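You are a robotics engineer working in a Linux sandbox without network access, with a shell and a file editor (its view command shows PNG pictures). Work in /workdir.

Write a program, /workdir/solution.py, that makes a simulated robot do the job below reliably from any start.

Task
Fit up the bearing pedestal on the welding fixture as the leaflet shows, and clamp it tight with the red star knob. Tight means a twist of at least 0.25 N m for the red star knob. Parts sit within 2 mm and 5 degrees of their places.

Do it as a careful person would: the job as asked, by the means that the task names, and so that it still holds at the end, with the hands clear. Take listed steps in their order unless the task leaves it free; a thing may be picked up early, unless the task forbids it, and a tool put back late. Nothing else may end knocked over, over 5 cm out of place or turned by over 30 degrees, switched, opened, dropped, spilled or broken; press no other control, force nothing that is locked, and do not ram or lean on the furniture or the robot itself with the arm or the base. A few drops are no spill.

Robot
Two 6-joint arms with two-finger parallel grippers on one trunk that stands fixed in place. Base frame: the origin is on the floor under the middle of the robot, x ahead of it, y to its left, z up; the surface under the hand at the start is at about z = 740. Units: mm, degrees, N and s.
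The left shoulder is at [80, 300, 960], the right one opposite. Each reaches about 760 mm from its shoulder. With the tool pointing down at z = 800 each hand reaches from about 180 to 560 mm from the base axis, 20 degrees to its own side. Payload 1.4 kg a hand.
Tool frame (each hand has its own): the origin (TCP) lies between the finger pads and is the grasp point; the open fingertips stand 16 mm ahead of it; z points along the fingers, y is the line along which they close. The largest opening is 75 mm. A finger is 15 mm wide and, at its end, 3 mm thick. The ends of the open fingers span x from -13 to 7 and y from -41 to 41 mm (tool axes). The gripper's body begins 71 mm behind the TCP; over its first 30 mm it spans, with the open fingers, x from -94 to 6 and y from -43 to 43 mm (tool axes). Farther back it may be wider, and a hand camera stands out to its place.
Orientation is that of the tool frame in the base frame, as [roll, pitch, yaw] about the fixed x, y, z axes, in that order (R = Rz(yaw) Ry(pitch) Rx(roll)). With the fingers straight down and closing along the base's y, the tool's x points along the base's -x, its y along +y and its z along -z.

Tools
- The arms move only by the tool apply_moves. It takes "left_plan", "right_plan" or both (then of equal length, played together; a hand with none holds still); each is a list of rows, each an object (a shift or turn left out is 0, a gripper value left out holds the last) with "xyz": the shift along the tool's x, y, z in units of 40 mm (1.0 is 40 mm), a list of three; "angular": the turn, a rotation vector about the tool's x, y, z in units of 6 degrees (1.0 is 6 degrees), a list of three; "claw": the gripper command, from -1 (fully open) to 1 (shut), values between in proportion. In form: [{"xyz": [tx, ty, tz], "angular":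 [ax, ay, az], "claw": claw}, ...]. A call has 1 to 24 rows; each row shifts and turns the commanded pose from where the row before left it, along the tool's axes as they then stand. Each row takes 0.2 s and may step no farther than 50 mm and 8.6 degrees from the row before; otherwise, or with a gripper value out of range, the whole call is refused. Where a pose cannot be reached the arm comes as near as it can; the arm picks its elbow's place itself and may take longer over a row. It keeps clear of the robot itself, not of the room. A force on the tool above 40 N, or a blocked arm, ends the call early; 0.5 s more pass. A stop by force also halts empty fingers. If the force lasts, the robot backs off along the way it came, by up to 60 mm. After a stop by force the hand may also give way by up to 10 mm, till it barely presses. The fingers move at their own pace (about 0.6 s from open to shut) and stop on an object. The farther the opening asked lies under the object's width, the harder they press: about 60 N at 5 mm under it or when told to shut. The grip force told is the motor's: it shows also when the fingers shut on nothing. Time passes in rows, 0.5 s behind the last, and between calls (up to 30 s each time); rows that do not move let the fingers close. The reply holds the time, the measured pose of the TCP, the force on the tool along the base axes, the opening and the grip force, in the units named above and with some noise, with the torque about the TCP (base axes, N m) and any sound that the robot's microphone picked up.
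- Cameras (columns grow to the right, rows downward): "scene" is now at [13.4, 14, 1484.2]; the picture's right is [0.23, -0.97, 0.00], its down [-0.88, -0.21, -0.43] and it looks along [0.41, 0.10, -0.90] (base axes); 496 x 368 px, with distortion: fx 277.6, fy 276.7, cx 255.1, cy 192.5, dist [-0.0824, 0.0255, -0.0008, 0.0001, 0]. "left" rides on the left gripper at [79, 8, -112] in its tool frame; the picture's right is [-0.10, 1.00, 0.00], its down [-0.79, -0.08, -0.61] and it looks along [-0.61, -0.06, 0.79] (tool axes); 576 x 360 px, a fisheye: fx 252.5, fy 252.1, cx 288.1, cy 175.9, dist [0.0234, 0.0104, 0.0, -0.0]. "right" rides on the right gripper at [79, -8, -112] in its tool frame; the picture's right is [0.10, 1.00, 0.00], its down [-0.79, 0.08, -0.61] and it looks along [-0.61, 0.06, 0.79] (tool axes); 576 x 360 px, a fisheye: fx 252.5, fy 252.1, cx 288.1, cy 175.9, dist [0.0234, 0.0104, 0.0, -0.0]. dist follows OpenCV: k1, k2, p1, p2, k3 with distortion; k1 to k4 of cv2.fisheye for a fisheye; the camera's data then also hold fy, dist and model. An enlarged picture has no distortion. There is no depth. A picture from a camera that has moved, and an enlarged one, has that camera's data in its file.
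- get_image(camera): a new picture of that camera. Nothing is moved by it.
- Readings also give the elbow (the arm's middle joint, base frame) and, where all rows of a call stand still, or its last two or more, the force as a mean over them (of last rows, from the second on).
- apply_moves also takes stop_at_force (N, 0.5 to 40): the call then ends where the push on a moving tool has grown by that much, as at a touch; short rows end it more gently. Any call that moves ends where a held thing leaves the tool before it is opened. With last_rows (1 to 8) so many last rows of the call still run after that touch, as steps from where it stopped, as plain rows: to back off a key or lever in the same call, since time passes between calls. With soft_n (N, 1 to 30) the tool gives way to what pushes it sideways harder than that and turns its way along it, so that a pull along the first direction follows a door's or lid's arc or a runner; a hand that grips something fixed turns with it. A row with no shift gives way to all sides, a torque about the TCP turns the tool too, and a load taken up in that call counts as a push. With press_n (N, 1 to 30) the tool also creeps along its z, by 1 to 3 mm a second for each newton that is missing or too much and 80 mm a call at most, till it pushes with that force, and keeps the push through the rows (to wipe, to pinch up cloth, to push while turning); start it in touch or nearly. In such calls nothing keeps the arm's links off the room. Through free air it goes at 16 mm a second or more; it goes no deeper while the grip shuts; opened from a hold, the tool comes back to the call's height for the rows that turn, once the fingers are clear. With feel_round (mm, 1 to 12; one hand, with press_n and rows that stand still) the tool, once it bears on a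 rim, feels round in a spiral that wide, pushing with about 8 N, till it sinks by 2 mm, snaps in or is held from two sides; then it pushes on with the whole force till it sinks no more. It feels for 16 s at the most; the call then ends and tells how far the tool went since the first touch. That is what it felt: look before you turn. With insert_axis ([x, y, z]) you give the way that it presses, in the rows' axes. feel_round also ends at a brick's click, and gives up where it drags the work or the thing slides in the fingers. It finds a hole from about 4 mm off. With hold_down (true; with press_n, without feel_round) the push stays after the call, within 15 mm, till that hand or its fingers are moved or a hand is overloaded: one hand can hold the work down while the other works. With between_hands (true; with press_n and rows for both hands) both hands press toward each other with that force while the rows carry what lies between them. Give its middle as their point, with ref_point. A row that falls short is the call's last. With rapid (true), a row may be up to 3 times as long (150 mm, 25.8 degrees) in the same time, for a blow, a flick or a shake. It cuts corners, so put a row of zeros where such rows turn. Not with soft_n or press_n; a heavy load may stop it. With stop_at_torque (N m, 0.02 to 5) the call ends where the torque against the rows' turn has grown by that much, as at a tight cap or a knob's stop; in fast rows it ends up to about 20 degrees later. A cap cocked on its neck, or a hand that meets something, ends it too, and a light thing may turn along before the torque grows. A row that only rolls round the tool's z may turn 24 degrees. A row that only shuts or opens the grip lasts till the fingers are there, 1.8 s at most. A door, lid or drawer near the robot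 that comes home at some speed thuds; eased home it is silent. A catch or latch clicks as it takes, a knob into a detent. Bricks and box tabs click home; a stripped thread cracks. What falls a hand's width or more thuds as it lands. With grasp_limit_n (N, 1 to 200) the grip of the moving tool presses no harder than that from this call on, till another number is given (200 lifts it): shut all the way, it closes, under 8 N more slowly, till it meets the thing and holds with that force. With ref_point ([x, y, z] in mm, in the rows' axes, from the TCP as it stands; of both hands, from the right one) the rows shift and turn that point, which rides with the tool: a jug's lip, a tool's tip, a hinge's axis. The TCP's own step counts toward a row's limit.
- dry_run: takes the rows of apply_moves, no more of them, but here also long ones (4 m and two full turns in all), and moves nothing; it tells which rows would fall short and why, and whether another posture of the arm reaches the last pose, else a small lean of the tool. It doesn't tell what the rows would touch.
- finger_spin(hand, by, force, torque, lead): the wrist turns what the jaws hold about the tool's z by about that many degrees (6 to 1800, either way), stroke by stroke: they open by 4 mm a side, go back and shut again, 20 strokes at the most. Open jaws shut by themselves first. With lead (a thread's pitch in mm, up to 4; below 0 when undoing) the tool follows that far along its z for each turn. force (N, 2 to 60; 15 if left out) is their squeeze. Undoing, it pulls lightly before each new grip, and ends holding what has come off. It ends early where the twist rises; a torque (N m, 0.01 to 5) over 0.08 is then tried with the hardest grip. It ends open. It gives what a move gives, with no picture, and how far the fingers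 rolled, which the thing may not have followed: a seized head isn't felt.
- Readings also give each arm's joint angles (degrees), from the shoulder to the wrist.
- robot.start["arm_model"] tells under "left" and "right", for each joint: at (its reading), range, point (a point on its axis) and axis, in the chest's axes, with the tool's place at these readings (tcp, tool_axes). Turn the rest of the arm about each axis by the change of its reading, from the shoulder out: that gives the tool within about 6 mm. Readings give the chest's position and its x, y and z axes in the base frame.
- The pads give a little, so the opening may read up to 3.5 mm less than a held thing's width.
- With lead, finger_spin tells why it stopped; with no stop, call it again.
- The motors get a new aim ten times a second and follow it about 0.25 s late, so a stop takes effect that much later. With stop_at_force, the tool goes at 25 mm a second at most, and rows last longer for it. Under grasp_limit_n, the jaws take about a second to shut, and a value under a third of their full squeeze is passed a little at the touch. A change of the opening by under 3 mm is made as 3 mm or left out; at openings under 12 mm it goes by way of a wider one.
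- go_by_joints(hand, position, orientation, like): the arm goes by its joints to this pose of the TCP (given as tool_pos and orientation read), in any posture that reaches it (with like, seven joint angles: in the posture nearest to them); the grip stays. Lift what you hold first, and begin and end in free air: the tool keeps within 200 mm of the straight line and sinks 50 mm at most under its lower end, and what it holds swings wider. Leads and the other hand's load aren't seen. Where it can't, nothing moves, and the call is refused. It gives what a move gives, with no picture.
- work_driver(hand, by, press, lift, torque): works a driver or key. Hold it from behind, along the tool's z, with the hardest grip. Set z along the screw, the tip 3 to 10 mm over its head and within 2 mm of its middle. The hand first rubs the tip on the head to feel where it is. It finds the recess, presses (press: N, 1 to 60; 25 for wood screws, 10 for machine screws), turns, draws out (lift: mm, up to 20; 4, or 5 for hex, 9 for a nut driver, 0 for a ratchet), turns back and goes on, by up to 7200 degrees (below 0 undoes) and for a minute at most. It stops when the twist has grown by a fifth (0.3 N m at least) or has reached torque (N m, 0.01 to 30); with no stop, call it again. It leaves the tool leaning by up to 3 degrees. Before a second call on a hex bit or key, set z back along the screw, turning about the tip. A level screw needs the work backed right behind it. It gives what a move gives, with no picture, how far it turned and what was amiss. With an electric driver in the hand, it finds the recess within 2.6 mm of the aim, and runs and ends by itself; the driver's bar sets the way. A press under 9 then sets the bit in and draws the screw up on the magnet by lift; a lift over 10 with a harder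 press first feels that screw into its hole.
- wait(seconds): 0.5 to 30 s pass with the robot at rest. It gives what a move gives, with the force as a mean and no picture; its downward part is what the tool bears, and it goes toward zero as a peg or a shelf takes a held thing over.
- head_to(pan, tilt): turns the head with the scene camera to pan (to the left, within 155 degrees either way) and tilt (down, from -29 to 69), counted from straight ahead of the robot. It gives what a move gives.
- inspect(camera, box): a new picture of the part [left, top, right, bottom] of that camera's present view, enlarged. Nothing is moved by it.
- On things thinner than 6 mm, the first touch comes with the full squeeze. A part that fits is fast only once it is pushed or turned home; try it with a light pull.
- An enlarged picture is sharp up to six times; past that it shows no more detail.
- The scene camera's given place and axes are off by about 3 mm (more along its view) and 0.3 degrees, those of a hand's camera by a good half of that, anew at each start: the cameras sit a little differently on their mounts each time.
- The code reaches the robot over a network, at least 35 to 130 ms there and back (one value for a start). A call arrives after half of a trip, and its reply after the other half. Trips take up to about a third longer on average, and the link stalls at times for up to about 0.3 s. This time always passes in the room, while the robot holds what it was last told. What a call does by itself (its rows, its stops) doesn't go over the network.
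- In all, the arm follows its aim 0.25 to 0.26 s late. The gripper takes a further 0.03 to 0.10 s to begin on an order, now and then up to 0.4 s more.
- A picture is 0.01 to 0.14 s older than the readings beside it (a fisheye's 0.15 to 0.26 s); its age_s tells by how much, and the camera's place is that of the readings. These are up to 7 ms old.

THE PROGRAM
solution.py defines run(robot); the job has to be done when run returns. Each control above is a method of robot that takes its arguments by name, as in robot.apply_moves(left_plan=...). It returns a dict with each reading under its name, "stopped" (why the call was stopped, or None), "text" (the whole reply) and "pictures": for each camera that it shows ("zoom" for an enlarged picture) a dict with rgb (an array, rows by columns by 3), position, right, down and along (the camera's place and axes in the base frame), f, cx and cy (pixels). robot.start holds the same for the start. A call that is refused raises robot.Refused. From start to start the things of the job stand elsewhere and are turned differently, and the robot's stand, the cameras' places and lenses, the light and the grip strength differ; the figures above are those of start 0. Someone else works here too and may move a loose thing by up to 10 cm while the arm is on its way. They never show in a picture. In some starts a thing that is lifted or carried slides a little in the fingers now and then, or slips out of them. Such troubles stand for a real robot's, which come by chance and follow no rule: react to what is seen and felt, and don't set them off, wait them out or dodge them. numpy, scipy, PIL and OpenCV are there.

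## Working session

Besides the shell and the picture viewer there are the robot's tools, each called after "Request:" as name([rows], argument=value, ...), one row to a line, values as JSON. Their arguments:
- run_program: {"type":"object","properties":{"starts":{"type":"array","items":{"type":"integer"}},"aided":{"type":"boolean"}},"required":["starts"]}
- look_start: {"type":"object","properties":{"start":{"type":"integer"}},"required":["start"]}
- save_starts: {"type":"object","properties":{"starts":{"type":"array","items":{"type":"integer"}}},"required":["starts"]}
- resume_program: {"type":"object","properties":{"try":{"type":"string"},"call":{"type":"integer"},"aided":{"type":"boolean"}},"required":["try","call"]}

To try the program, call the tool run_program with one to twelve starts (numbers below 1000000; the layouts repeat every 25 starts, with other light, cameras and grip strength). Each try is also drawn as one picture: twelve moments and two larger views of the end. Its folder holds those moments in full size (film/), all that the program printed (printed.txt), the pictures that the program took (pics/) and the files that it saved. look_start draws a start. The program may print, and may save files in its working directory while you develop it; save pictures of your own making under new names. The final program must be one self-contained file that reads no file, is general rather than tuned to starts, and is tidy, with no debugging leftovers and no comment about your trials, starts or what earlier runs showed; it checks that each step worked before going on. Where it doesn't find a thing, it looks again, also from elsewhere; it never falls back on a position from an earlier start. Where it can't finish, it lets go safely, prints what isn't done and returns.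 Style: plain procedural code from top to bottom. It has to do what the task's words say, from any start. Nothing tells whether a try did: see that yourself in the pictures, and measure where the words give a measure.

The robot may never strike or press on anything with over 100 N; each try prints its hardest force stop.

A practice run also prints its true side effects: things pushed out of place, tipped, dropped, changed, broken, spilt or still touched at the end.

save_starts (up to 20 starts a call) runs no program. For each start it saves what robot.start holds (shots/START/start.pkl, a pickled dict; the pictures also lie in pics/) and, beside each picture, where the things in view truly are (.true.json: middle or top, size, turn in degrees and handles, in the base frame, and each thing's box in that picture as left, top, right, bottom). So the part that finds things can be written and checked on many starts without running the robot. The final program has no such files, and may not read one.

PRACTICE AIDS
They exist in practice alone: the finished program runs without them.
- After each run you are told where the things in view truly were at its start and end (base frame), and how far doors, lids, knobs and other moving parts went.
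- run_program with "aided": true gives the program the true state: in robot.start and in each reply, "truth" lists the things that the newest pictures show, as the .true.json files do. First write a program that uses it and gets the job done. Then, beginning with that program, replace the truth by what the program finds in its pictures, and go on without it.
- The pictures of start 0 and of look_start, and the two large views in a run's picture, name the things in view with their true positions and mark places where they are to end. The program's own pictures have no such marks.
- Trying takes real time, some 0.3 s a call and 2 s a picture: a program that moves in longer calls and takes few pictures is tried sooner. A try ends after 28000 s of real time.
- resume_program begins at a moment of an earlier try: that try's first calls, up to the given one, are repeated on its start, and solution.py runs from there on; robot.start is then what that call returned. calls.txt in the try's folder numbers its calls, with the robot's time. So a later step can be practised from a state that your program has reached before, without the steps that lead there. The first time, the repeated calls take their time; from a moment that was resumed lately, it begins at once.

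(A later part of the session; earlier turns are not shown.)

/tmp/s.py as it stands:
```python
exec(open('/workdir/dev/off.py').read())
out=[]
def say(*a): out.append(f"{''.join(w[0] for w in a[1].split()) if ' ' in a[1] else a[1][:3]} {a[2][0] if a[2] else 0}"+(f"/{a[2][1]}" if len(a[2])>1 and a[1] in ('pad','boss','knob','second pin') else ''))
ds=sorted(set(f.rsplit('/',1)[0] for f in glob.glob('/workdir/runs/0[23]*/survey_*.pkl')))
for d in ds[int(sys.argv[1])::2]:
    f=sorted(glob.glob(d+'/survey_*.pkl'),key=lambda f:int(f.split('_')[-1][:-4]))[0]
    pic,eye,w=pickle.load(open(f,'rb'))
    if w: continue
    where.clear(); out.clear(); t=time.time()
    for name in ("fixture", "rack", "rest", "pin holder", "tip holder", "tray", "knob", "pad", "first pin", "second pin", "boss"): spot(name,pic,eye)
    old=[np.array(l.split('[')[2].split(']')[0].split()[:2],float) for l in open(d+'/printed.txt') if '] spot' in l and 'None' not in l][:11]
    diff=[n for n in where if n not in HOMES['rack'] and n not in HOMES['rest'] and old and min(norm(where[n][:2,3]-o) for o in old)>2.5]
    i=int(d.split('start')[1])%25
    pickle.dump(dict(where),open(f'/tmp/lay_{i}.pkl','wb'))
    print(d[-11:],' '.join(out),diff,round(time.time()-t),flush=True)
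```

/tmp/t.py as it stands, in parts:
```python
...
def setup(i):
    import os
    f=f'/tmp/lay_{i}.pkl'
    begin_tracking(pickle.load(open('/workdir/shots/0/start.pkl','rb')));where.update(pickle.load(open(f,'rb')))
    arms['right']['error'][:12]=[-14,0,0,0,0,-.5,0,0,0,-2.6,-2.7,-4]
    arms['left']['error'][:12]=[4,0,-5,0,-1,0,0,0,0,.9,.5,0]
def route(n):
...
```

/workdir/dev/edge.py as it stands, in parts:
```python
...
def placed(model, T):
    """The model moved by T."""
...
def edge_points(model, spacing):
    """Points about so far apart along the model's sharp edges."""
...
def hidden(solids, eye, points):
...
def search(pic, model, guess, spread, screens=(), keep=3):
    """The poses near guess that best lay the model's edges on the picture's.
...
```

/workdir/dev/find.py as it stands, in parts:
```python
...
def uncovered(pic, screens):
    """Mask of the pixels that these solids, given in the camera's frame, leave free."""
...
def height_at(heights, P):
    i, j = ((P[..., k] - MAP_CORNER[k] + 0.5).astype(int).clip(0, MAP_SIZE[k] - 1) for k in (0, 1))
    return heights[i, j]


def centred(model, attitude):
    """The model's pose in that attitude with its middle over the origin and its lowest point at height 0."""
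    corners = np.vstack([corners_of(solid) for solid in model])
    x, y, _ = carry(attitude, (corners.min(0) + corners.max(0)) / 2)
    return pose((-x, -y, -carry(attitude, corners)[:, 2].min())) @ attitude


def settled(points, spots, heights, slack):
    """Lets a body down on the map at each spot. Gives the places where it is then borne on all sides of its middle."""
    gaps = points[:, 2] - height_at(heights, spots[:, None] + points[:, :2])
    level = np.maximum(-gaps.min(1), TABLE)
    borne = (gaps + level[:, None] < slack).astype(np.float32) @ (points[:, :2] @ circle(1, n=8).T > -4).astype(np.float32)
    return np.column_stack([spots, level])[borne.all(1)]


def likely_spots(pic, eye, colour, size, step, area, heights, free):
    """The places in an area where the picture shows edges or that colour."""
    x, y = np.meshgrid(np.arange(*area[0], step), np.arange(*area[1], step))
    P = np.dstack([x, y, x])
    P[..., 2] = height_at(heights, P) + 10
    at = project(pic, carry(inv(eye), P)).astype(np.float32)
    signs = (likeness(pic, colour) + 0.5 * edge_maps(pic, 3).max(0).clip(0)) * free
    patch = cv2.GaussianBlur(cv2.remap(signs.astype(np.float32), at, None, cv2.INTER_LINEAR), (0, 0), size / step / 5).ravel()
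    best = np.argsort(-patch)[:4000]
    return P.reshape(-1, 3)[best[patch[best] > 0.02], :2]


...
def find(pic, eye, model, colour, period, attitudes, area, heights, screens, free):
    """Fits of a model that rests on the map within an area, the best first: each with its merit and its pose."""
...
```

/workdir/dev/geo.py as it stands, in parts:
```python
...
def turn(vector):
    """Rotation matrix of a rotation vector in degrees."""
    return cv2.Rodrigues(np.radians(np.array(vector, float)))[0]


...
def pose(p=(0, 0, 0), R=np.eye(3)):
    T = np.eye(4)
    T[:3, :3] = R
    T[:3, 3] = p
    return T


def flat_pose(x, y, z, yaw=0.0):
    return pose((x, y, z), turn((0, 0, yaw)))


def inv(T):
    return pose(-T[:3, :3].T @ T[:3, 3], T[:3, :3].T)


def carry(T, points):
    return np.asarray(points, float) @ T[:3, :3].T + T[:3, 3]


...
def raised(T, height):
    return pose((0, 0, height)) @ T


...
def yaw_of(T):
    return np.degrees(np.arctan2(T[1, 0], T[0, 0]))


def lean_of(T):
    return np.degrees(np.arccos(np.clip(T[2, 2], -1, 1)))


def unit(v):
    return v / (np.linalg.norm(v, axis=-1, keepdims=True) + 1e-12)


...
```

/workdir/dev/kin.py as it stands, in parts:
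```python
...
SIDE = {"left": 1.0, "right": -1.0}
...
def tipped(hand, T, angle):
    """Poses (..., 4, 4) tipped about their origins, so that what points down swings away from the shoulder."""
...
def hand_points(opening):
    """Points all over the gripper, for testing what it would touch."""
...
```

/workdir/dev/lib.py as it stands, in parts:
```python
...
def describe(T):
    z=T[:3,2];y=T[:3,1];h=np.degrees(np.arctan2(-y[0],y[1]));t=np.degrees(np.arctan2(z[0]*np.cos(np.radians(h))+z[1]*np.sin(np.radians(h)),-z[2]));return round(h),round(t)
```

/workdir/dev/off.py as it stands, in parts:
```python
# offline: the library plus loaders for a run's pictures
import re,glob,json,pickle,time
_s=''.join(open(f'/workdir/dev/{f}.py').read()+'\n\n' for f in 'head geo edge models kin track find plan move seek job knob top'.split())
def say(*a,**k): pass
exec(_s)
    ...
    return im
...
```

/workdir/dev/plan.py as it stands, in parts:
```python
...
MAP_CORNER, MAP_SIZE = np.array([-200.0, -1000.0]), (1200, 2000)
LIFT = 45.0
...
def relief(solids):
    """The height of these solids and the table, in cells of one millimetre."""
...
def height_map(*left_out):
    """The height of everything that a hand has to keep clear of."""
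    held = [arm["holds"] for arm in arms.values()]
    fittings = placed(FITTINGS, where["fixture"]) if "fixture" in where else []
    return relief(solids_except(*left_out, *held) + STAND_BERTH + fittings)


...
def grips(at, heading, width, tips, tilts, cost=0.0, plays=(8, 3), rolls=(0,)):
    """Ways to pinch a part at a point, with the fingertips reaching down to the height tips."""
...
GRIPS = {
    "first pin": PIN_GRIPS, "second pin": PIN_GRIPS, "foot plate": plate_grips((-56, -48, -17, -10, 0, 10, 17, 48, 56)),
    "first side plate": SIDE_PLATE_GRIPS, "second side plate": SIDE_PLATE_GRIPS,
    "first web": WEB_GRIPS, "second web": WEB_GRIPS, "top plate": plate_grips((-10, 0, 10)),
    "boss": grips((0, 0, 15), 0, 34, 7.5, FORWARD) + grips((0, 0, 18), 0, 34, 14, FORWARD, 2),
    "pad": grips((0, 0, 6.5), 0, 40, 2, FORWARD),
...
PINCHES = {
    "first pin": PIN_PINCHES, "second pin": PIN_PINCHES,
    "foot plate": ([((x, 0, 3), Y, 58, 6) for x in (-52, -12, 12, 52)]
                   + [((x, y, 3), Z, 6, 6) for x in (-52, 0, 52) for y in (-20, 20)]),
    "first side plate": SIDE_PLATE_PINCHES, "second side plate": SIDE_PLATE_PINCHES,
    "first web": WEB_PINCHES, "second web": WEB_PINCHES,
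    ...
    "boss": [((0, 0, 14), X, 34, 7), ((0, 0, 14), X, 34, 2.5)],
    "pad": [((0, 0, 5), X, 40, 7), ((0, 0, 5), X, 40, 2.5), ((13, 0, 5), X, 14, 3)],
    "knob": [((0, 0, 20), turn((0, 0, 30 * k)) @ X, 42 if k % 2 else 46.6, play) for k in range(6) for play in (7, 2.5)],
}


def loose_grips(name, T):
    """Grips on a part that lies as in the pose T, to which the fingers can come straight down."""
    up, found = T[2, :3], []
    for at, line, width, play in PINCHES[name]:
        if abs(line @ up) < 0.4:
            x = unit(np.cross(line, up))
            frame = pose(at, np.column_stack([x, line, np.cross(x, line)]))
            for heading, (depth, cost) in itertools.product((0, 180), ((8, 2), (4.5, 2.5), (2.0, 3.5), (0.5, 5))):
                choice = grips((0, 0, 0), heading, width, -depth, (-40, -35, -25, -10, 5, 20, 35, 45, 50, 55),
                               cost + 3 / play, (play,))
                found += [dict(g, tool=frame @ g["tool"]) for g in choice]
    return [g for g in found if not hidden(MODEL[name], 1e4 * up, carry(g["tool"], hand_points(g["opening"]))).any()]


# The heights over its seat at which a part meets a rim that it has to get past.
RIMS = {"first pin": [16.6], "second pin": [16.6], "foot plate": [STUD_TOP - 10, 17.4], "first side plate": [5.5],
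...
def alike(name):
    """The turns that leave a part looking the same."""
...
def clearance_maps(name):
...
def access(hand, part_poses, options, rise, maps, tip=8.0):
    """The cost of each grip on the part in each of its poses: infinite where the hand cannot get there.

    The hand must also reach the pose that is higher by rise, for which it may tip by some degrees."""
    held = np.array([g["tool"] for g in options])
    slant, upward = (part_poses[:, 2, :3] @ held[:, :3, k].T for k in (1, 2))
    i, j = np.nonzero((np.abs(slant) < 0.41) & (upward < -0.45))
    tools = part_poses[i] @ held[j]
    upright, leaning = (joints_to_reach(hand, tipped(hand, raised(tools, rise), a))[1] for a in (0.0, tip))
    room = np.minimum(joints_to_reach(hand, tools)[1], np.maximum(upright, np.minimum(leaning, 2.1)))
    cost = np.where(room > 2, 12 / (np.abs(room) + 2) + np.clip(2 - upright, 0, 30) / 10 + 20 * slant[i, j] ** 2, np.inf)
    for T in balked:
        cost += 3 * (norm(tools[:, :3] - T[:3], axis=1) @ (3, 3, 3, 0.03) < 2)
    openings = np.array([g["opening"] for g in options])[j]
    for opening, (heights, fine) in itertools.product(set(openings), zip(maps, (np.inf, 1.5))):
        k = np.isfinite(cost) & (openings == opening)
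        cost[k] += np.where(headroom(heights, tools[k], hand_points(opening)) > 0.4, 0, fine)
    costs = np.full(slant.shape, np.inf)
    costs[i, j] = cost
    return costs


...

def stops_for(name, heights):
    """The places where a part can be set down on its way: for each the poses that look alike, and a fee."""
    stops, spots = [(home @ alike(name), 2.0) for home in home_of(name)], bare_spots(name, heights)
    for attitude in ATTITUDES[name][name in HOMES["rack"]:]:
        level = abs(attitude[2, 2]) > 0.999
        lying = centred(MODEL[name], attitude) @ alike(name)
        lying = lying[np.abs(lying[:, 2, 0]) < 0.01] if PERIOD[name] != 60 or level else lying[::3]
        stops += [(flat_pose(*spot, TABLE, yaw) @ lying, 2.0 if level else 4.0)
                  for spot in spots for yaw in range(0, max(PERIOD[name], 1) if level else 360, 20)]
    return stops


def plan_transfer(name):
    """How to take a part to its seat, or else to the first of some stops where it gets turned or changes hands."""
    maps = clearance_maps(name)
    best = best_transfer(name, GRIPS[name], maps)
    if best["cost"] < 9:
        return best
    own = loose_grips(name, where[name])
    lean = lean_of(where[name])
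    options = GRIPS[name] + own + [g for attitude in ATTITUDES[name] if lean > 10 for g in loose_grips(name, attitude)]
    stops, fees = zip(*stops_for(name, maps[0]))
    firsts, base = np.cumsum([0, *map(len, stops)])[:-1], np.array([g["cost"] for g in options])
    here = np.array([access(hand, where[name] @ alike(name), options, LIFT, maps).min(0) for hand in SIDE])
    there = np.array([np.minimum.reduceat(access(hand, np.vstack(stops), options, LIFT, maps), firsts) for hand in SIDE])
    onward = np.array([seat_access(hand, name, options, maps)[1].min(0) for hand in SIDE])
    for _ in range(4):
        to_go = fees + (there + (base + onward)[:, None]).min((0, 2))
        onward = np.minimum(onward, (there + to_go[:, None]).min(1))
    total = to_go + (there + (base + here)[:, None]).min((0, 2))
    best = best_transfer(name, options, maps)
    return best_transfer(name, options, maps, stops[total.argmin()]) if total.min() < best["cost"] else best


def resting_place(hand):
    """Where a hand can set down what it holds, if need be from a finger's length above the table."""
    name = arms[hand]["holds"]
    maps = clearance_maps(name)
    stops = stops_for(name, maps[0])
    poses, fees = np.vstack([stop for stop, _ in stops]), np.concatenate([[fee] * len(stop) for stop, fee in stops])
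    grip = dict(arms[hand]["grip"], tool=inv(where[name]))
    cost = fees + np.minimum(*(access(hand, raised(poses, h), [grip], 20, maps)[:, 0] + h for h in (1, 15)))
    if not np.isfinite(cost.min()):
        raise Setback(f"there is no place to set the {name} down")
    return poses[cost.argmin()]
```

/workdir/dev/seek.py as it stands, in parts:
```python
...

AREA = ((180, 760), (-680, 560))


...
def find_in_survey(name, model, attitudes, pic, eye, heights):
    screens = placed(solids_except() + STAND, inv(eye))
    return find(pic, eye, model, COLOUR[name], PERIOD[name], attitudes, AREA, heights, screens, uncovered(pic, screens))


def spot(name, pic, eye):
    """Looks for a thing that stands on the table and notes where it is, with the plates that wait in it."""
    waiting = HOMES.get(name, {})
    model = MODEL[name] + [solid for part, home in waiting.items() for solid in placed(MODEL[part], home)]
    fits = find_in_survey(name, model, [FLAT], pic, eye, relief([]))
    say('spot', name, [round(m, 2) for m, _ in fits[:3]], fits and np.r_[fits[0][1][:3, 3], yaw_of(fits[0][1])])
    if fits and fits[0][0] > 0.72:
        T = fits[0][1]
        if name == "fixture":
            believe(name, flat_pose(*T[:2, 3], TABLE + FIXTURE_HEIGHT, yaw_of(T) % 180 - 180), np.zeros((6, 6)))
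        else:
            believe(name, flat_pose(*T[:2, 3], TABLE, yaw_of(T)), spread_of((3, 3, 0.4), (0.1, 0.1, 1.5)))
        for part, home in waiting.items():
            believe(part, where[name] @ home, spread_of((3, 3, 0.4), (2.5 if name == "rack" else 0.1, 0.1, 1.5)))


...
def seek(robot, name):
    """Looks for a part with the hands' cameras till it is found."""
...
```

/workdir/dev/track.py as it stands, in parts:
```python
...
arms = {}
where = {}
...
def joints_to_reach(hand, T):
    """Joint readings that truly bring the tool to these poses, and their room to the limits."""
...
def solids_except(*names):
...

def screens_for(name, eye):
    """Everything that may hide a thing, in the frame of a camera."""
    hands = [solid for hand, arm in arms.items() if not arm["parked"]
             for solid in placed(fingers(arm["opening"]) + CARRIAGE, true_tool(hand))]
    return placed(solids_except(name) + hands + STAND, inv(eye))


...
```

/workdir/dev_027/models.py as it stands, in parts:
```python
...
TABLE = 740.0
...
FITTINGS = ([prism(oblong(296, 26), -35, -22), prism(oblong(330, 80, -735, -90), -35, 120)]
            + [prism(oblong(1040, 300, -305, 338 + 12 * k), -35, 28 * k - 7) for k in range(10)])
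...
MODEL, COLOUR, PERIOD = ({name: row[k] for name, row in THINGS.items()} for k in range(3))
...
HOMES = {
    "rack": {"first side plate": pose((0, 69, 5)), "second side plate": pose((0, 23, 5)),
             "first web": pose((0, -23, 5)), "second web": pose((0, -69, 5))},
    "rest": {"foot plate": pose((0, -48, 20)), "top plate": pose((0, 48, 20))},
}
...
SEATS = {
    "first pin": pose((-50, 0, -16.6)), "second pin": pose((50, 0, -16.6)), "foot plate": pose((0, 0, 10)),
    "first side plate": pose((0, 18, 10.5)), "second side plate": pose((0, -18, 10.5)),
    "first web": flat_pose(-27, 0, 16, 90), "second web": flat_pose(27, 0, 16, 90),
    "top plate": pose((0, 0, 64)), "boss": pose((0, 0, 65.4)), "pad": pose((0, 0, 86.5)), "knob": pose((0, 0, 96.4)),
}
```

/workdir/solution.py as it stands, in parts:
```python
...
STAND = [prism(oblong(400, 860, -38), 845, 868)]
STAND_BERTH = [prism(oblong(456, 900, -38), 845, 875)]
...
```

View /tmp/a.png

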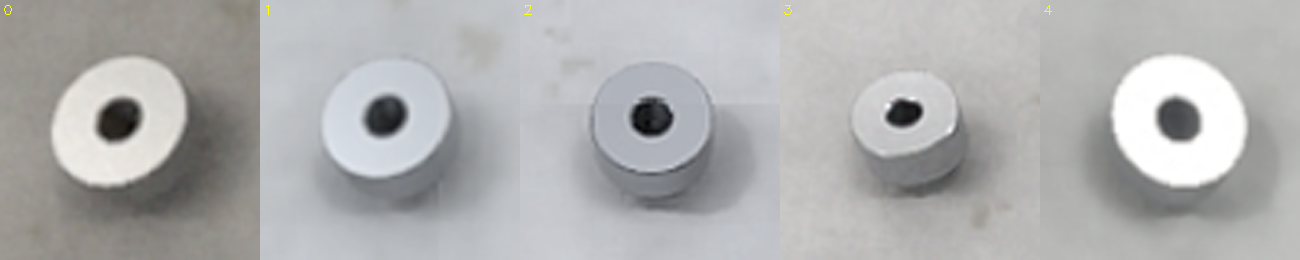

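```bash
cd /workdir && python3 - <<'P'
p='dev/seek.py';s=open(p).read()
s=s.replace('''AREA = ((180, 760), (-680, 560))
''','''# The part of the table that is searched: ahead of the robot at first, and then as counted from the fixture.
AHEAD, AROUND = np.array([(250, 750), (-500, 500)]), np.array([(-280, 185), (-560, 600)])
''')
s=s.replace('''    screens = placed(solids_except() + STAND, inv(eye))
    return find(pic, eye, model, COLOUR[name], PERIOD[name], attitudes, AREA, heights, screens, uncovered(pic, screens))
''','''    screens = placed(solids_except() + fittings() + STAND, inv(eye))
    area = AROUND + where["fixture"][:2, 3:] if "fixture" in where else AHEAD
    return find(pic, eye, model, COLOUR[name], PERIOD[name], attitudes, area, heights, screens, uncovered(pic, screens))
''')
s=s.replace("[round(m, 2) for m, _ in fits[:3]]","[round(float(m), 2) for m, _ in fits[:3]]")
open(p,'w').write(s)
p='dev/plan.py';s=open(p).read()
s=s.replace('''    held = [arm["holds"] for arm in arms.values()]
    fittings = placed(FITTINGS, where["fixture"]) if "fixture" in where else []
    return relief(solids_except(*left_out, *held) + STAND_BERTH + fittings)
''','''    held = [arm["holds"] for arm in arms.values()]
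    return relief(solids_except(*left_out, *held) + STAND_BERTH + fittings())
''')
open(p,'w').write(s)
p='dev/track.py';s=open(p).read()
s=s.replace('''def screens_for(''','''def fittings():
    return placed(FITTINGS, where["fixture"]) if "fixture" in where else []


def screens_for(''')
open(p,'w').write(s)
p='dev/find.py';s=open(p).read()
s=s.replace("np.argsort(-patch)[:4000]","np.argsort(-patch)[:8000]")
open(p,'w').write(s)
P
(OMP_NUM_THREADS=1 python3 /tmp/s.py 0 > /tmp/s0.txt 2>&1 &) ; OMP_NUM_THREADS=1 timeout 560 python3 /tmp/s.py 1 > /tmp/s1.txt 2>&1; sleep 5; cat /tmp/s0.txt /tmp/s1.txt | sed 's/fix.*tra/tra/; s/.*start//; s/kno[^ ]* \([^/]*\)[^ ]*/k \1/'
```

```text
1 tra 0.82 k 0.9 pad 1.02/0.35 fp 1.02 sp 0.99/0.43 bos 0.98/0.58 [] 29
4 tra 0.86 k 0.86 pad 1.07/0.24 fp 1.03 sp 0.99/0.39 bos 1.06/0.39 [] 27
7 tra 0.92 k 0.87 pad 1.08/0.47 fp 0.92 sp 0.99/0.29 bos 1.02/0.48 [] 27
10 tra 0.86 k 0.89 pad 1.11/0.24 fp 1.09 sp 0.99/0.38 bos 1.07/1.01 [] 27
13 tra 0.84 k 0.95 pad 1.15/0.49 fp 1.08 sp 0.91/0.38 bos 0.85/0.49 [] 28
29 tra 1.03 k 0.86 pad 1.02/0.23 fp 1.03 sp 1.0/0.33 bos 1.07/0.38 [] 26
7 tra 0.95 k 0.91 pad 1.09/0.43 fp 0.96 sp 1.02/0.3 bos 1.01/0.4 [] 26
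12 tra 0.88 k 0.89 pad 1.12/0.24 fp 1.0 sp 0.99/0.28 bos 0.91/0.37 [] 27
16 tra 0.82 k 0.89 pad 1.14/0.46 fp 0.97 sp 0.98/0.36 bos 1.05/0.53 [] 26
18 tra 0.81 k 0.89 pad 1.03/0.45 fp 1.03 sp 0.94/0.39 bos 1.07/0.61 ['pad'] 26
51 tra 1.06 k 0.94 pad 1.01/0.32 fp 1.0 sp 0.98/0.42 bos 1.01/0.61 ['boss'] 25
55 tra 0.85 k 0.92 pad 1.02/0.34 fp 0.98 sp 1.01/0.39 bos 1.0/0.41 [] 26
20 tra 0.93 k 0.84 pad 1.14/0.32 fp 1.0 sp 1.0/0.51 bos 1.06/0.53 [] 24
21 tra 0.82 k 0.9 pad 1.14/0.46 fp 1.07 sp 0.65/0.4 bos 1.06/0.48 [] 26
23 tra 0.84 k 0.85 pad 1.15/0.35 fp 1.01 sp 0.97/0.41 bos 1.05/0.71 [] 27
26 tra 1.0 k 0.92 pad 1.02/0.34 fp 0.94 sp 1.0/0.33 bos 1.03/0.59 [] 27
28 tra 0.79 k 0.9 pad 1.12/0.35 fp 0.97 sp 0.96/0.34 bos 1.05/0.46 [] 27
35 tra 0.79 k 0.91 pad 1.12/0.33 fp 0.98 sp 1.03/0.29 bos 1.04/0.97 [] 26
3 tra 0.82 k 0.88 pad 1.12/0.44 fp 1.08 sp 0.94/0.3 bos 1.05/0.42 [] 27
5 tra 0.9 k 0.89 pad 1.07/0.17 fp 0.99 sp 0.96/0.32 bos 1.06/0.55 [] 26
8 tra 0.8 k 0.95 pad 1.01/0.43 fp 0.93 sp 0.99/0.42 bos 0.85/0.59 [] 26
11 tra 0.83 k 0.88 pad 1.12/0.4 fp 1.01 sp 0.98/0.38 bos 1.04/0.55 [] 26
15 tra 0.82 k 0.89 pad 1.13/0.38 fp 1.0 sp 0.98/0.33 bos 1.03/0.46 [] 27
6 tra 0.87 k 0.86 pad 1.13/0.45 fp 1.1 sp 1.07/0.46 bos 1.07/0.54 [] 28
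9 tra 0.84 k 0.91 pad 1.15/0.22 fp 1.05 sp 0.87/0.24 bos 1.12/0.47 [] 29
14 tra 0.84 k 0.87 pad 1.15/0.5 fp 1.02 sp 0.79/0.46 bos 1.07/0.43 [] 28
17 tra 1.0 k 0.88 pad 1.14/0.42 fp 0.85 sp 1.07/0.39 bos 1.06/0.53 [] 27
19 tra 0.92 k 0.89 pad 1.13/0.39 fp 0.98 sp 0.77/0.38 bos 1.0/0.46 [] 26
54 tra 0.87 k 0.89 pad 1.11/0.36 fp 1.0 sp 0.93/0.32 bos 1.02/0.44 [] 26
57 tra 1.05 k 0.88 pad 1.1/0.34 fp 1.03 sp 1.02/0.49 bos 1.09/0.43 [] 26
21 tra 0.82 k 0.9 pad 1.14/0.51 fp 1.05 sp 0.68/0.46 bos 1.02/0.46 [] 26
22 tra 0.94 k 0.87 pad 1.13/0.6 fp 0.93 sp 1.0/0.3 bos 1.07/0.37 [] 28
24 tra 0.85 k 0.84 pad 1.06/0.23 fp 0.83 sp 0.99/0.27 bos 1.04/0.36 [] 28
27 tra 0.77 k 0.88 pad 1.06/0.43 fp 0.91 sp 0.79/0.26 bos 0.95/0.36 [] 27
33 tra 0.82 k 0.92 pad 1.02/0.32 fp 1.03 sp 0.97/0.32 bos 1.04/0.56 [] 27
37 tra 0.84 k 0.95 pad 1.13/0.28 fp 0.91 sp 0.92/0.33 bos 1.01/0.56 [] 28
```

```bash
cd /workdir && ls /tmp/lay_*.pkl | wc -l; (OMP_NUM_THREADS=1 python3 /tmp/t.py 0 1 2 3 4 5 6 7 8 9 10 11 12 > /tmp/t0.txt 2>&1 &) ; OMP_NUM_THREADS=1 timeout 560 python3 /tmp/t.py 13 14 15 16 17 18 19 20 21 22 23 24 > /tmp/t1.txt 2>&1; sleep 20; cat /tmp/t0.txt /tmp/t1.txt
```

```text
24
Traceback (most recent call last):
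  File "/tmp/t.py", line 22, in <module>
    setup(i);out='';t0=time.time()
    ~~~~~^^^
  File "/tmp/t.py", line 8, in setup
    begin_tracking(pickle.load(open('/workdir/shots/0/start.pkl','rb')));where.update(pickle.load(open(f,'rb')))
                                                                                                  ~~~~^^^^^^^^
FileNotFoundError: [Errno 2] No such file or directory: '/tmp/lay_0.pkl'
13 [470.35  38.41] 1 
14 [467.4   -6.52] 1 
15 [522.93 -60.37] 1 tp:l45,45/6 
16 [468.51 -57.6 ] 1 
17 [ 519.76 -105.79] 1 fp:l50,50/5 tp:l50,50/5 
18 [ 468.2  -112.91] 6 pad:r-25,-25/5w40>>0 pad:r15,15/1 
19 [ 475.62 -112.  ] 1 
20 [471.91 -58.55] 1 
21 [ 523.96 -110.97] 6 second pin ?; fp:l45,45/6 tp:l35,35/6w32>>0 tp:r35,35/4 
22 [ 519.01 -109.59] 6 fp:r35,35/5 tp:l35,35/6w32>>0 tp:r30,30/4 
23 [471.07 -60.02] 1 
24 [468.51 -60.49] 1 
```

```bash
cd /workdir && python3 /tmp/t.py 1 2 3 4 5 6 7 8 9 10 11 12
```

```text
1 [472.41 -12.5 ] 5 fp:r0,0/1w24>>0 fp:l10,10/1 
2 [518.3  -10.43] 26 fw:r45,45/5 knob FAIL; 
3 [471.21  -8.43] 1 
4 [473.08 -62.92] 6 pad FAIL; 
5 [ 471.77 -258.56] 1 
6 [564.97 -53.59] 8 fp:l50,50/9 fw:r35,35/7 sw:r35,35/7 tp:l35,35/6w32>>0 tp:r50,50/16 
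7 [521.1  -14.86] 6 fp:l-20,-20/5 fw:r45,45/5 tp:l20,20/6w32>>0 tp:l45,45/5 
8 [519.99  37.9 ] 1 fw:r50,50/6 
9 [ 525.88 -112.84] 6 fp:l45,45/8 tp:l35,35/6w32>>0 tp:r35,35/4 
10 [521.75 -58.28] 1 
11 [ 469.51 -112.64] 1 
12 [ 470.48 -261.99] 1 
```

```bash
cd /workdir && cat > /tmp/u.py <<'P'
__name__='x';exec(open('/tmp/t.py').read())
for i,n in ((4,'pad'),(2,'knob')):
    setup(i)
    for m in SEATS:
        if m==n: break
        where[m]=where['fixture']@SEATS[m]
    print(n,(inv(where['fixture'])@where[n])[:3,3],where[n][:3,3],yaw_of(where[n]))
    maps=clearance_maps(n);opt=GRIPS[n]+loose_grips(n,where[n]);print(len(opt),set(g['opening'] for g in opt))
    flat=[np.full(MAP_SIZE,TABLE,np.float32)]*2
    for hand in SIDE:
        free=access(hand,where[n]@alike(n),opt,LIFT,flat);c=access(hand,where[n]@alike(n),opt,LIFT,maps)
        print(hand,np.isfinite(free).sum(),np.isfinite(c).sum())
        R=[]
        for a,b in zip(*np.nonzero(np.isfinite(free))):
            T=where[n]@alike(n)[a]@opt[b]['tool'];P=carry(T,hand_points(opt[b]['opening']));h=P[:,2]-height_at(maps[0],P)
            R.append((round(h.min(),1),describe(T),opt[b]['opening'],hand_points(opt[b]['opening'])[h.argmin()].round().tolist(),carry(inv(where['fixture']),P[h.argmin()]).round().tolist()))
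        for r in sorted(R,reverse=True)[:4]: print('  ',r)
P
python3 /tmp/u.py
```

```text
pad [-67.58  97.21 -35.5 ] [569.89   5.23 740.  ] -0.07787230942335238
182 {56, 54, 45.0, 46}
left 600 0
   (np.float64(-1.8), (0, 35), 54, [7.0, 28.0, -20.0], [-96.0, 76.0, -2.0])
   (np.float64(-1.8), (0, 35), 54, [7.0, 28.0, -20.0], [-96.0, 76.0, -2.0])
   (np.float64(-1.8), (0, 35), 45.0, [7.0, 24.0, -20.0], [-92.0, 76.0, -2.0])
   (np.float64(-1.8), (0, 35), 45.0, [7.0, 24.0, -20.0], [-92.0, 76.0, -2.0])
right 450 0
   (np.float64(-1.8), (0, 35), 54, [7.0, 28.0, -20.0], [-96.0, 76.0, -2.0])
   (np.float64(-1.8), (0, 35), 54, [7.0, 28.0, -20.0], [-96.0, 76.0, -2.0])
   (np.float64(-1.8), (0, 35), 45.0, [7.0, 24.0, -20.0], [-92.0, 76.0, -2.0])
   (np.float64(-1.8), (0, 35), 45.0, [7.0, 24.0, -20.0], [-92.0, 76.0, -2.0])
knob [ 72.56 102.74 -35.5 ] [621.07 -82.94 740.  ] 52.849366986952724
1004 {66, 47.0, 51.6, 54, 56, 60.6}
left 192 0
   (np.float64(-52.7), (-67, 55), 56, [11.0, -56.0, -56.0], [39.0, 28.0, 17.0])
   (np.float64(-52.7), (-67, 55), 56, [11.0, -56.0, -56.0], [39.0, 28.0, 17.0])
   (np.float64(-52.7), (-67, 55), 56, [11.0, -56.0, -56.0], [39.0, 28.0, 17.0])
   (np.float64(-52.7), (-67, 55), 56, [11.0, -56.0, -56.0], [39.0, 28.0, 17.0])
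right 618 0
   (np.float64(-7.8), (53, 45), 47.0, [7.0, 28.0, 4.0], [62.0, 75.0, -8.0])
   (np.float64(-7.8), (53, 45), 47.0, [7.0, 28.0, 4.0], [62.0, 75.0, -8.0])
   (np.float64(-7.8), (53, 45), 47.0, [7.0, 28.0, 4.0], [62.0, 75.0, -8.0])
   (np.float64(-7.8), (53, 45), 47.0, [7.0, 28.0, 4.0], [62.0, 75.0, -8.0])
```

```bash
cd /workdir && cat > /tmp/u.py <<'P'
__name__='x';exec(open('/tmp/t.py').read())
for i,n in ((2,'knob'),):
    setup(i)
    for m in SEATS:
        if m==n: break
        where[m]=where['fixture']@SEATS[m]
    maps=clearance_maps(n)
    for hd in (-7,8,23,33,38,43,53):
      for tilt in range(25,56,5):
        R=[]
        for tips in (8,14,18,21):
          for dx in (-8,-4,0,4):
            g=grips((0,0,23),0,44,tips,[tilt],0,(3,))[0]
            T=flat_pose(*where[n][:3,3],hd)@pose((dx,0,0))@g['tool'];P=carry(T,hand_points(50));h=P[:,2]-height_at(maps[0],P)
            room=joints_to_reach('right',T)[1]
            R.append((round(float(min(h.min(),room)),1),round(float(room),1),round(float(h.min()),1),tips,dx,hand_points(50)[h.argmin()].round().tolist(),carry(inv(where['fixture']),P[h.argmin()]).round().tolist()))
        if max(R)[0]>-12: print(hd,tilt,max(R))
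P
python3 /tmp/u.py; grep -h "PLAN pad" runs/024_start4/printed.txt | head -2
```

```text
8 30 (2.3, 2.7, 2.3, 21, -8, [11.0, 63.0, -87.0], [19.0, 30.0, 72.0])
8 35 (14.3, 14.3, 14.7, 21, 0, [7.0, 36.0, -20.0], [40.0, 76.0, 15.0])
8 40 (4.5, 23.4, 4.5, 8, 4, [97.0, -22.0, -102.0], [114.0, -32.0, 4.0])
23 30 (-4.4, -4.4, -3.1, 21, 0, [11.0, 63.0, -81.0], [36.0, 29.0, 67.0])
33 30 (-1.7, -1.7, -0.9, 21, -4, [7.0, 30.0, 0.0], [55.0, 75.0, -1.0])
33 35 (8.2, 11.4, 8.2, 21, 4, [6.0, 33.0, -12.0], [52.0, 74.0, 8.0])
33 40 (3.7, 24.8, 3.7, 21, 4, [6.0, 32.0, -8.0], [52.0, 75.0, 4.0])
33 45 (2.2, 34.7, 2.2, 21, 4, [6.0, 32.0, -8.0], [53.0, 74.0, 2.0])
33 50 (0.7, 42.7, 0.7, 21, 4, [6.0, 32.0, -8.0], [53.0, 74.0, 1.0])
33 55 (-1.0, 49.2, -1.0, 21, 4, [6.0, 32.0, -8.0], [54.0, 73.0, -1.0])
38 30 (-4.7, -4.7, -4.3, 21, -4, [7.0, 30.0, 4.0], [56.0, 75.0, -4.0])
38 35 (5.0, 9.5, 5.0, 21, 4, [6.0, 32.0, -8.0], [54.0, 75.0, 5.0])
38 40 (3.7, 23.1, 3.7, 21, 4, [6.0, 32.0, -8.0], [55.0, 74.0, 4.0])
38 45 (-0.6, 33.2, -0.6, 21, 4, [6.0, 31.0, -4.0], [54.0, 76.0, -1.0])
38 50 (-2.0, 41.2, -2.0, 21, 4, [6.0, 31.0, -4.0], [55.0, 75.0, -2.0])
38 55 (-3.4, 47.7, -3.4, 21, 4, [6.0, 31.0, -4.0], [55.0, 75.0, -3.0])
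43 30 (-9.9, -9.9, -7.8, 21, -4, [6.0, 29.0, 8.0], [58.0, 76.0, -8.0])
43 35 (1.7, 6.8, 1.7, 21, 4, [6.0, 31.0, -4.0], [56.0, 75.0, 2.0])
43 40 (0.6, 20.9, 0.6, 21, 4, [6.0, 31.0, -4.0], [56.0, 75.0, 1.0])
43 45 (-0.6, 31.1, -0.6, 21, 4, [6.0, 31.0, -4.0], [57.0, 74.0, -1.0])
43 50 (-2.0, 39.1, -2.0, 21, 4, [6.0, 31.0, -4.0], [57.0, 73.0, -2.0])
43 55 (-5.7, 45.6, -5.7, 21, 4, [7.0, 30.0, 0.0], [56.0, 76.0, -6.0])
53 35 (-2.8, -2.8, -1.7, 21, 4, [7.0, 30.0, 0.0], [59.0, 75.0, -2.0])
53 40 (-2.5, 14.0, -2.5, 21, 4, [7.0, 30.0, 0.0], [60.0, 74.0, -3.0])
53 45 (-3.5, 24.7, -3.5, 21, 4, [7.0, 30.0, 0.0], [60.0, 74.0, -4.0])
53 50 (-7.1, 33.0, -7.1, 21, 4, [7.0, 30.0, 4.0], [59.0, 76.0, -7.0])
53 55 (-8.0, 40.9, -8.0, 21, 0, [7.0, 30.0, 4.0], [62.0, 74.0, -8.0])
[452] PLAN pad left (-10, 30) (-80, 30) 4.8 4 44 False [568.72   6.32 740.  ]
[474] PLAN pad left (-10, 30) (-80, 30) 4.8 4 44 False [568.76   6.3  740.  ]
```

```bash
cd /workdir && python3 - <<'P'
p='dev/plan.py';s=open(p).read()
s=s.replace('''    "pad": [((0, 0, 5), X, 40, 7), ((0, 0, 5), X, 40, 2.5), ((13, 0, 5), X, 14, 3)],
    "knob": [((0, 0, 20), turn((0, 0, 30 * k)) @ X, 42 if k % 2 else 46.6, play) for k in range(6) for play in (7, 2.5)],
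''','''    "pad": [((0, 0, 6), X, 40, 7), ((0, 0, 6), X, 40, 2.5)],
    "knob": [((0, 0, 20), turn((0, 0, angle)) @ X, 42.5 if angle % 60 == 30 else 46, play)
             for angle in (0, 15, 30, 45, 60, 90, 120, 150) for play in (7, 2.5)],
''')
a=s.index('def loose_grips');b=s.index('# The heights over its seat')
s=s[:a]+'''def loose_grips(name, T, offsets=(0,)):
    """Grips on a part that lies as in the pose T, to which the fingers can come straight down."""
    up, found = T[2, :3], []
    for (at, line, width, play), offset in itertools.product(PINCHES[name], offsets):
        if abs(line @ up) < 0.4:
            x = unit(np.cross(line, up))
            frame = pose(at + offset * x, np.column_stack([x, line, np.cross(x, line)]))
            for heading, (depth, cost) in itertools.product((0, 180), ((8, 2), (4.5, 2.5), (2, 3.5), (0.5, 5))):
                choice = grips((0, 0, 0), heading, width, -depth, (-40, -35, -25, -10, 5, 20, 30, 35, 40, 45, 50, 55),
                               cost + 3 / play + abs(offset), (play,))
                found += [dict(g, tool=frame @ g["tool"]) for g in choice]
    return [g for g in found if not hidden(MODEL[name], 1e4 * up, carry(g["tool"], hand_points(g["opening"]))).any()]


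'''+s[b:]
s=s.replace('''    own = loose_grips(name, where[name])
    lean = lean_of(where[name])
    options = GRIPS[name] + own + [g for attitude in ATTITUDES[name] if lean > 10 for g in loose_grips(name, attitude)]
''','''    own = loose_grips(name, where[name], (0, -3.5, 3.5))
    usable = np.min([access(hand, where[name] @ alike(name), own, LIFT, maps) for hand in SIDE], (0, 1)) < np.inf
    options = GRIPS[name] + list(itertools.compress(own, usable))
    if lean_of(where[name]) > 10:
        options += [g for attitude in ATTITUDES[name] for g in loose_grips(name, attitude)]
''')
s=s.replace('''    held = np.array([g["tool"] for g in options])
    slant''','''    held = np.reshape([g["tool"] for g in options], (-1, 4, 4))
    slant''')
open(p,'w').write(s)
P
python3 /tmp/t.py 2 4 6 18
cat > /tmp/v.py <<'P'
# plan recoveries for random fallen poses
__name__='x';exec(open('/tmp/t.py').read())
rng=np.random.default_rng(int(sys.argv[1]))
for trial in range(int(sys.argv[2])):
    i=int(rng.integers(1,25));setup(i);n=str(rng.choice(sys.argv[3].split(',')))
    if n not in where: continue
    origin=where.pop(n)
    for m in SEATS:
        if m==n: break
        where[m]=where['fixture']@SEATS[m]
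    att=ATTITUDES[n][int(rng.integers(len(ATTITUDES[n])>1,len(ATTITUDES[n])))];g=cv2.erode(height_map(),np.ones((3,3)))
    while True:
        L=flat_pose(0,0,0,rng.uniform(0,360))@centred(MODEL[n],att)
        p=settled(carry(L,edge_points(MODEL[n],3)),(origin[:2,3]+rng.normal(size=2)*45)[None],g,.3)
        if len(p) and p[0,2]<780 and p[0,0]>where['fixture'][0,3]-280: break
    where[n]=pose(p[0])@L;t0=time.time();s=f"{i} {p[0].round()} t{lean_of(L):.0f} y{yaw_of(L):.0f} "
    print(s,route(n),round(time.time()-t0),flush=True)
P
(OMP_NUM_THREADS=1 timeout 500 python3 /tmp/v.py 1 16 "first pin,second pin,boss,pad" > /tmp/t0.txt 2>&1 &) ; OMP_NUM_THREADS=1 timeout 500 python3 /tmp/v.py 2 16 "first side plate,second side plate,first web,second web,foot plate,top plate" > /tmp/t1.txt 2>&1; cat /tmp/t0.txt /tmp/t1.txt
```

```text
2 [518.3  -10.43] 8 fw:r45,45/5 knob:r35,35/6w46>>0 knob:r35,35/2 
4 [473.08 -62.92] 2 pad:l30,30/12w40>>0 pad:r20,20/1 
6 [564.97 -53.59] 5 fp:l50,50/9 fw:r35,35/7 sw:r35,35/7 top plate FAIL; 
18 [ 468.2  -112.91] 5 pad:r-25,-25/5w40>>0 pad:r15,15/1 
12 [ 275. -249.  740.] t180 y52  boss:r50,-40/6w34>>90 boss:l50,-40/5w34>>0 boss:r15,15/1  42
23 [366.  34. 740.] t90 y-62  pad:r30,-60/8  13
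21 [ 622. -390.  759.] t90 y-144  ssp:r35,35/6w53>>90 ssp:r-35,55/9w47>>0 ssp:r25,25/1  7
22 [ 621. -386.  759.] t90 y-114  fsp:r30,30/10w47>>90 fsp:r-35,55/13  6
8 [ 554. -208.  759.] t90 y-176  fw:r20,20/5w48>>90 fw:l30,-60/10  12
24 [ 421. -249.  759.] t90 y39  ssp:r5,5/6w47>>90 ssp:r-35,55/9w47>>0 ssp:r15,15/1  5
11 [506. 112. 760.] t0 y146  tp:l45,45/3  0
12 [506. -84. 760.] t0 y-61  tp:r5,5/3  0
16 [ 566. -369.  740.] t90 y-172  fw:r35,-55/15  4
13 [ 546. -211.  759.] t90 y-59  fsp:r5,5/9w47>>90 fsp:r-35,55/13  4
19 [ 393. -405.  759.] t90 y-84  sw:r30,-60/8  6
24 [ 543. -283.  759.] t90 y176  ssp:r5,5/7w47>>90 ssp:r-35,55/9w47>>0 ssp:r15,15/1  5
11 [481.  95. 760.] t0 y-90  tp:l45,45/5  0
5 [ 433. -537.  759.] t90 y-160  sw:r40,-50/11  5
12 [561. -96. 760.] t0 y18  tp:r25,25/1  0
19 [ 386. -402.  759.] t90 y2  sw:r-35,55/10w58>>0 sw:r15,15/1  6
19 [ 492. -337.  759.] t90 y-33  fw:r40,-50/10  6
17 [ 648. -384.  759.] t90 y67  ssp:r40,40/9w47>>90 ssp:r-35,55/9w47>>0 ssp:r30,30/1  5
```

```bash
cd /workdir && pkill -f /tmp/v.py; python3 - <<'P'
p='dev/plan.py';s=open(p).read()
s=s.replace('''    options = GRIPS[name] + list(itertools.compress(own, usable))
    if lean_of(where[name]) > 10:
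        options += [g for attitude in ATTITUDES[name] for g in loose_grips(name, attitude)]
''','''    attitudes = ATTITUDES[name] if lean_of(where[name]) > 10 else [FLAT]
    options = [*GRIPS[name], *itertools.compress(own, usable), *(g for T in attitudes for g in loose_grips(name, T))]
''')
s=s.replace('''zip(*stops_for(name, maps[0]))''','''zip(*stops_for(name, attitudes, maps[0]))''')
s=s.replace('''def stops_for(name, heights):''','''def stops_for(name, attitudes, heights):''')
s=s.replace('''ATTITUDES[name][name in HOMES["rack"]:]:''','''attitudes[name in HOMES["rack"]:]:''')
s=s.replace('''    stops = stops_for(name, maps[0])
    poses''','''    stops = stops_for(name, ATTITUDES[name], maps[0])
    poses''')
open(p,'w').write(s)
P
sed -i 's/\[None\],g,.3)/[None],g,2)/' /tmp/v.py
cat > /tmp/u.py <<'P'
__name__='x';exec(open('/tmp/t.py').read())
setup(6);n='top plate'
for m in SEATS:
    if m==n: break
    where[m]=where['fixture']@SEATS[m]
maps=clearance_maps(n)
for hand in SIDE:
  for x in (-25,-10,0,10,25):
    for tips in (-7,1):
      R=[]
      for tilt in range(20,70,5):
        for roll in (0,-6,6):
          for S in where['fixture']@SEATS[n]@alike(n):
            T=S@grips((x,0,3.5),0,58,tips,[tilt],0,(7,),(roll,))[0]['tool'];P=carry(T,hand_points(72));h=P[:,2]-height_at(maps[0],P)
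            r=[joints_to_reach(hand,U)[1] for U in (T,raised(T,53),tipped(hand,raised(T,53),8.))]
            R.append((round(float(min(h.min()+2,r[0],max(r[1:]))),1),np.round(r).tolist(),round(float(h.min()),1),tilt,roll,describe(T)))
      if max(R)[0]>-6: print(hand,x,tips,max(R))
P
python3 /tmp/u.py; (OMP_NUM_THREADS=1 timeout 400 python3 /tmp/v.py 1 14 "first pin,second pin,boss" > /tmp/t0.txt 2>&1 &) ; OMP_NUM_THREADS=1 timeout 400 python3 /tmp/v.py 2 6 "knob" > /tmp/t1.txt 2>&1; cat /tmp/t0.txt /tmp/t1.txt
```

```text
left -25 -7 (30.2, [32.0, 28.0, 30.0], 53.0, 65, 6, (-90, 65))
left -25 1 (29.8, [31.0, 29.0, 30.0], 61.0, 65, 6, (-90, 65))
left -10 -7 (31.0, [31.0, 26.0, 31.0], 45.3, 65, 6, (-90, 65))
left -10 1 (30.8, [32.0, 27.0, 31.0], 61.0, 65, 6, (-90, 65))
left 0 -7 (29.5, [30.0, 25.0, 32.0], 37.0, 65, 6, (-90, 65))
left 0 1 (30.5, [30.0, 25.0, 32.0], 53.3, 65, 6, (-90, 65))
left 10 -7 (22.7, [23.0, 16.0, 32.0], 22.7, 60, 6, (-90, 60))
left 10 1 (28.9, [29.0, 24.0, 32.0], 38.6, 65, 6, (-90, 65))
left 25 -7 (19.4, [19.0, 12.0, 30.0], 22.7, 60, 6, (-90, 60))
left 25 1 (26.3, [26.0, 21.0, 33.0], 24.9, 65, 6, (-90, 65))
right -25 -7 (26.9, [27.0, 20.0, 32.0], 53.0, 60, -6, (90, 60))
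right -25 1 (26.5, [27.0, 19.0, 31.0], 61.0, 60, -6, (90, 60))
right -10 -7 (27.3, [29.0, 24.0, 27.0], 45.3, 65, -6, (90, 65))
right -10 1 (26.9, [29.0, 23.0, 27.0], 59.3, 65, -6, (90, 65))
right 0 -7 (27.8, [30.0, 24.0, 28.0], 36.3, 65, -6, (90, 65))
right 0 1 (27.4, [29.0, 24.0, 27.0], 53.3, 65, -6, (90, 65))
right 10 -7 (24.7, [26.0, 20.0, 33.0], 22.7, 60, -6, (90, 60))
right 10 1 (28.0, [29.0, 24.0, 28.0], 37.8, 65, -6, (90, 65))
right 25 -7 (24.7, [25.0, 19.0, 34.0], 22.7, 60, -6, (90, 60))
right 25 1 (26.9, [29.0, 23.0, 29.0], 24.9, 65, -6, (90, 65))
12 [ 276. -348.  740.] t90 y52  sp:r-10,-10/3w24>>90 sp:l45,-45/4w24>>0 sp:r10,10/1  27
23 [335. 294. 740.] t90 y-62  boss:l20,20/3w34>>90 boss:r-40,50/3  17
3 [ 363. -410.  740.] t90 y-166  fp:r45,-45/4w24>>0 fp:r45,45/3  13
19 [ 375. -483.  740.] t75 y163  fp:r30,-45/4w24>>0 fp:r15,15/1  14
22 [305. -48. 740.] t90 y-90  fp:r5,5/3w24>>90 fp:l45,-45/4w24>>0 fp:l35,35/2  29
7 [ 299. -303.  740.] t90 y100  fp:r-10,5/3w24>>75 fp:l-40,35/3  11
8 [552. -73. 775.] t75 y-80  fp:r30,-45/4w24>>0 fp:l5,5/1  13
15 [ 534. -375.  740.] t75 y-170  sp:r30,-45/4w24>>0 sp:r30,30/1  13
11 [561. -75. 740.] t90 y-177  second pin FAIL;  9
21 [ 339. -370.  740.] t75 y-65  fp:r30,-45/6w24>>0 fp:l35,35/2  13
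21 [ 339. -433.  740.] t90 y69  fp:r5,20/3w24>>75 fp:l-40,35/2  12
20 [274. 311. 740.] t180 y-44  boss:r50,-40/6w34>>90 boss:r45,-45/9  43
23 [ 564. -361.  740.] t90 y-101  fp:r47,-45/9w24>>0 fp:r15,15/1  10
16 [ 296. -249.  761.] t75 y54  sp:r-40,35/2  0
21 [363.  91. 740.] t45 y130  knob:l5,50/3  0
9 [309. 119. 740.] t90 y-98  knob:r5,44/4w46>>50 knob:l3,50/9  115
14 [398. -44. 775.] t45 y-101  knob:r-20,25/1  0
18 [357.  86. 740.] t45 y-97  knob:r-15,30/1  0
23 [252.  79. 740.] t180 y-114  knob:l-35,55/10w46>>90 knob:r54,-36/3w46>>0 knob:r20,20/1  212
8 [417. 416. 740.] t45 y-154  knob:l-15,30/1  0
```

```bash
cd /workdir && grep -h gripped runs/02[3-9]*/printed.txt runs/030*/printed.txt | sed 's/^\[[0-9]*\] gripped //; s/first //; s/second //; s/ plate//' | python3 -c "
import sys,collections,numpy as np
S=collections.defaultdict(list)
for l in sys.stdin: S[l.split()[0]].append(float(l.split()[1]))
for k,v in S.items(): v=np.sort(v);print(k,len(v),v[:6],np.median(v),v[-3:])"
python3 - <<'P'
import re,glob,numpy as np,pickle
F=[];G=[]
for f in glob.glob('/workdir/runs/027_*/printed.txt'):
    prev=None
    for l in open(f):
        m=re.search(r'down (\S+) (done|stuck \d).*F \[(.*)\]',l)
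        if m:
            h=float(m.group(1));fz=float(m.group(3).split()[2])
            if prev is not None and prev-h>4.5 and prev-h<13: F.append(fz)
            if m.group(2)=='stuck 1': G.append(fz)
            prev=h
        else: prev=None
print(len(F),np.percentile(F,[1,10,50,90,95,99]),len(G),np.percentile(G,[10,50,90,99]))
for d in ('027_start14','027_start51','027_start55'):
    T=pickle.load(open(f'/workdir/runs/{d}/trace.pkl','rb'))
    for i,t in enumerate(T):
        if t[3].get('stopped') and 'left the tool' in t[3]['stopped']:
            print(d,t[0],[(u[3]['left_opening'],u[3]['right_opening']) for u in T[i-1:i+2]],t[3]['stopped'][:150])
P
```

```text
pin 57 [22.2 22.3 22.4 22.4 22.4 22.4] 22.6 [22.8 22.8 22.8]
foot 33 [57.4 57.7 57.7 57.7 57.7 57.7] 57.8 [58. 58. 58.]
side 40 [46.3 46.4 46.4 46.5 46.5 46.5] 46.7 [46.8 46.9 46.9]
web 39 [ 5.3  5.5 57.1 57.2 57.4 57.4] 57.5 [57.6 57.7 57.7]
top 21 [28.8 28.8 28.9 57.1 57.1 57.5] 57.7 [57.8 57.8 57.8]
boss 27 [32.3 32.3 32.3 32.4 32.4 32.5] 32.8 [33.1 33.1 33.1]
pad 24 [34.9 37.8 37.8 38.1 38.2 38.2] 38.5 [38.9 38.9 39.1]
knob 191 [40. 40. 40. 40. 40. 40.] 40.6 [40.9 40.9 41.1]
485 [-1.948  -0.702   1.67    2.68    2.866   5.2508] 59 [-2.154  1.43  10.05  13.635]
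027_start51 163 [(57.9, 39.6), (0.0, 39.6), (0.0, 39.6)] stopped in row 9 (left hand): the held thing left the tool; the commanded pose is now the measured one
027_start55 427 [(60.1, 38.5), (60.1, 0.0), (60.1, 0.0)] stopped in row 5 (right hand): the held thing left the tool; the commanded pose is now the measured one
027_start55 489 [(60.1, 40.3), (60.1, 0.0), (60.1, 0.0)] stopped in row 9 (right hand): the held thing left the tool; the commanded pose is now the measured one
```

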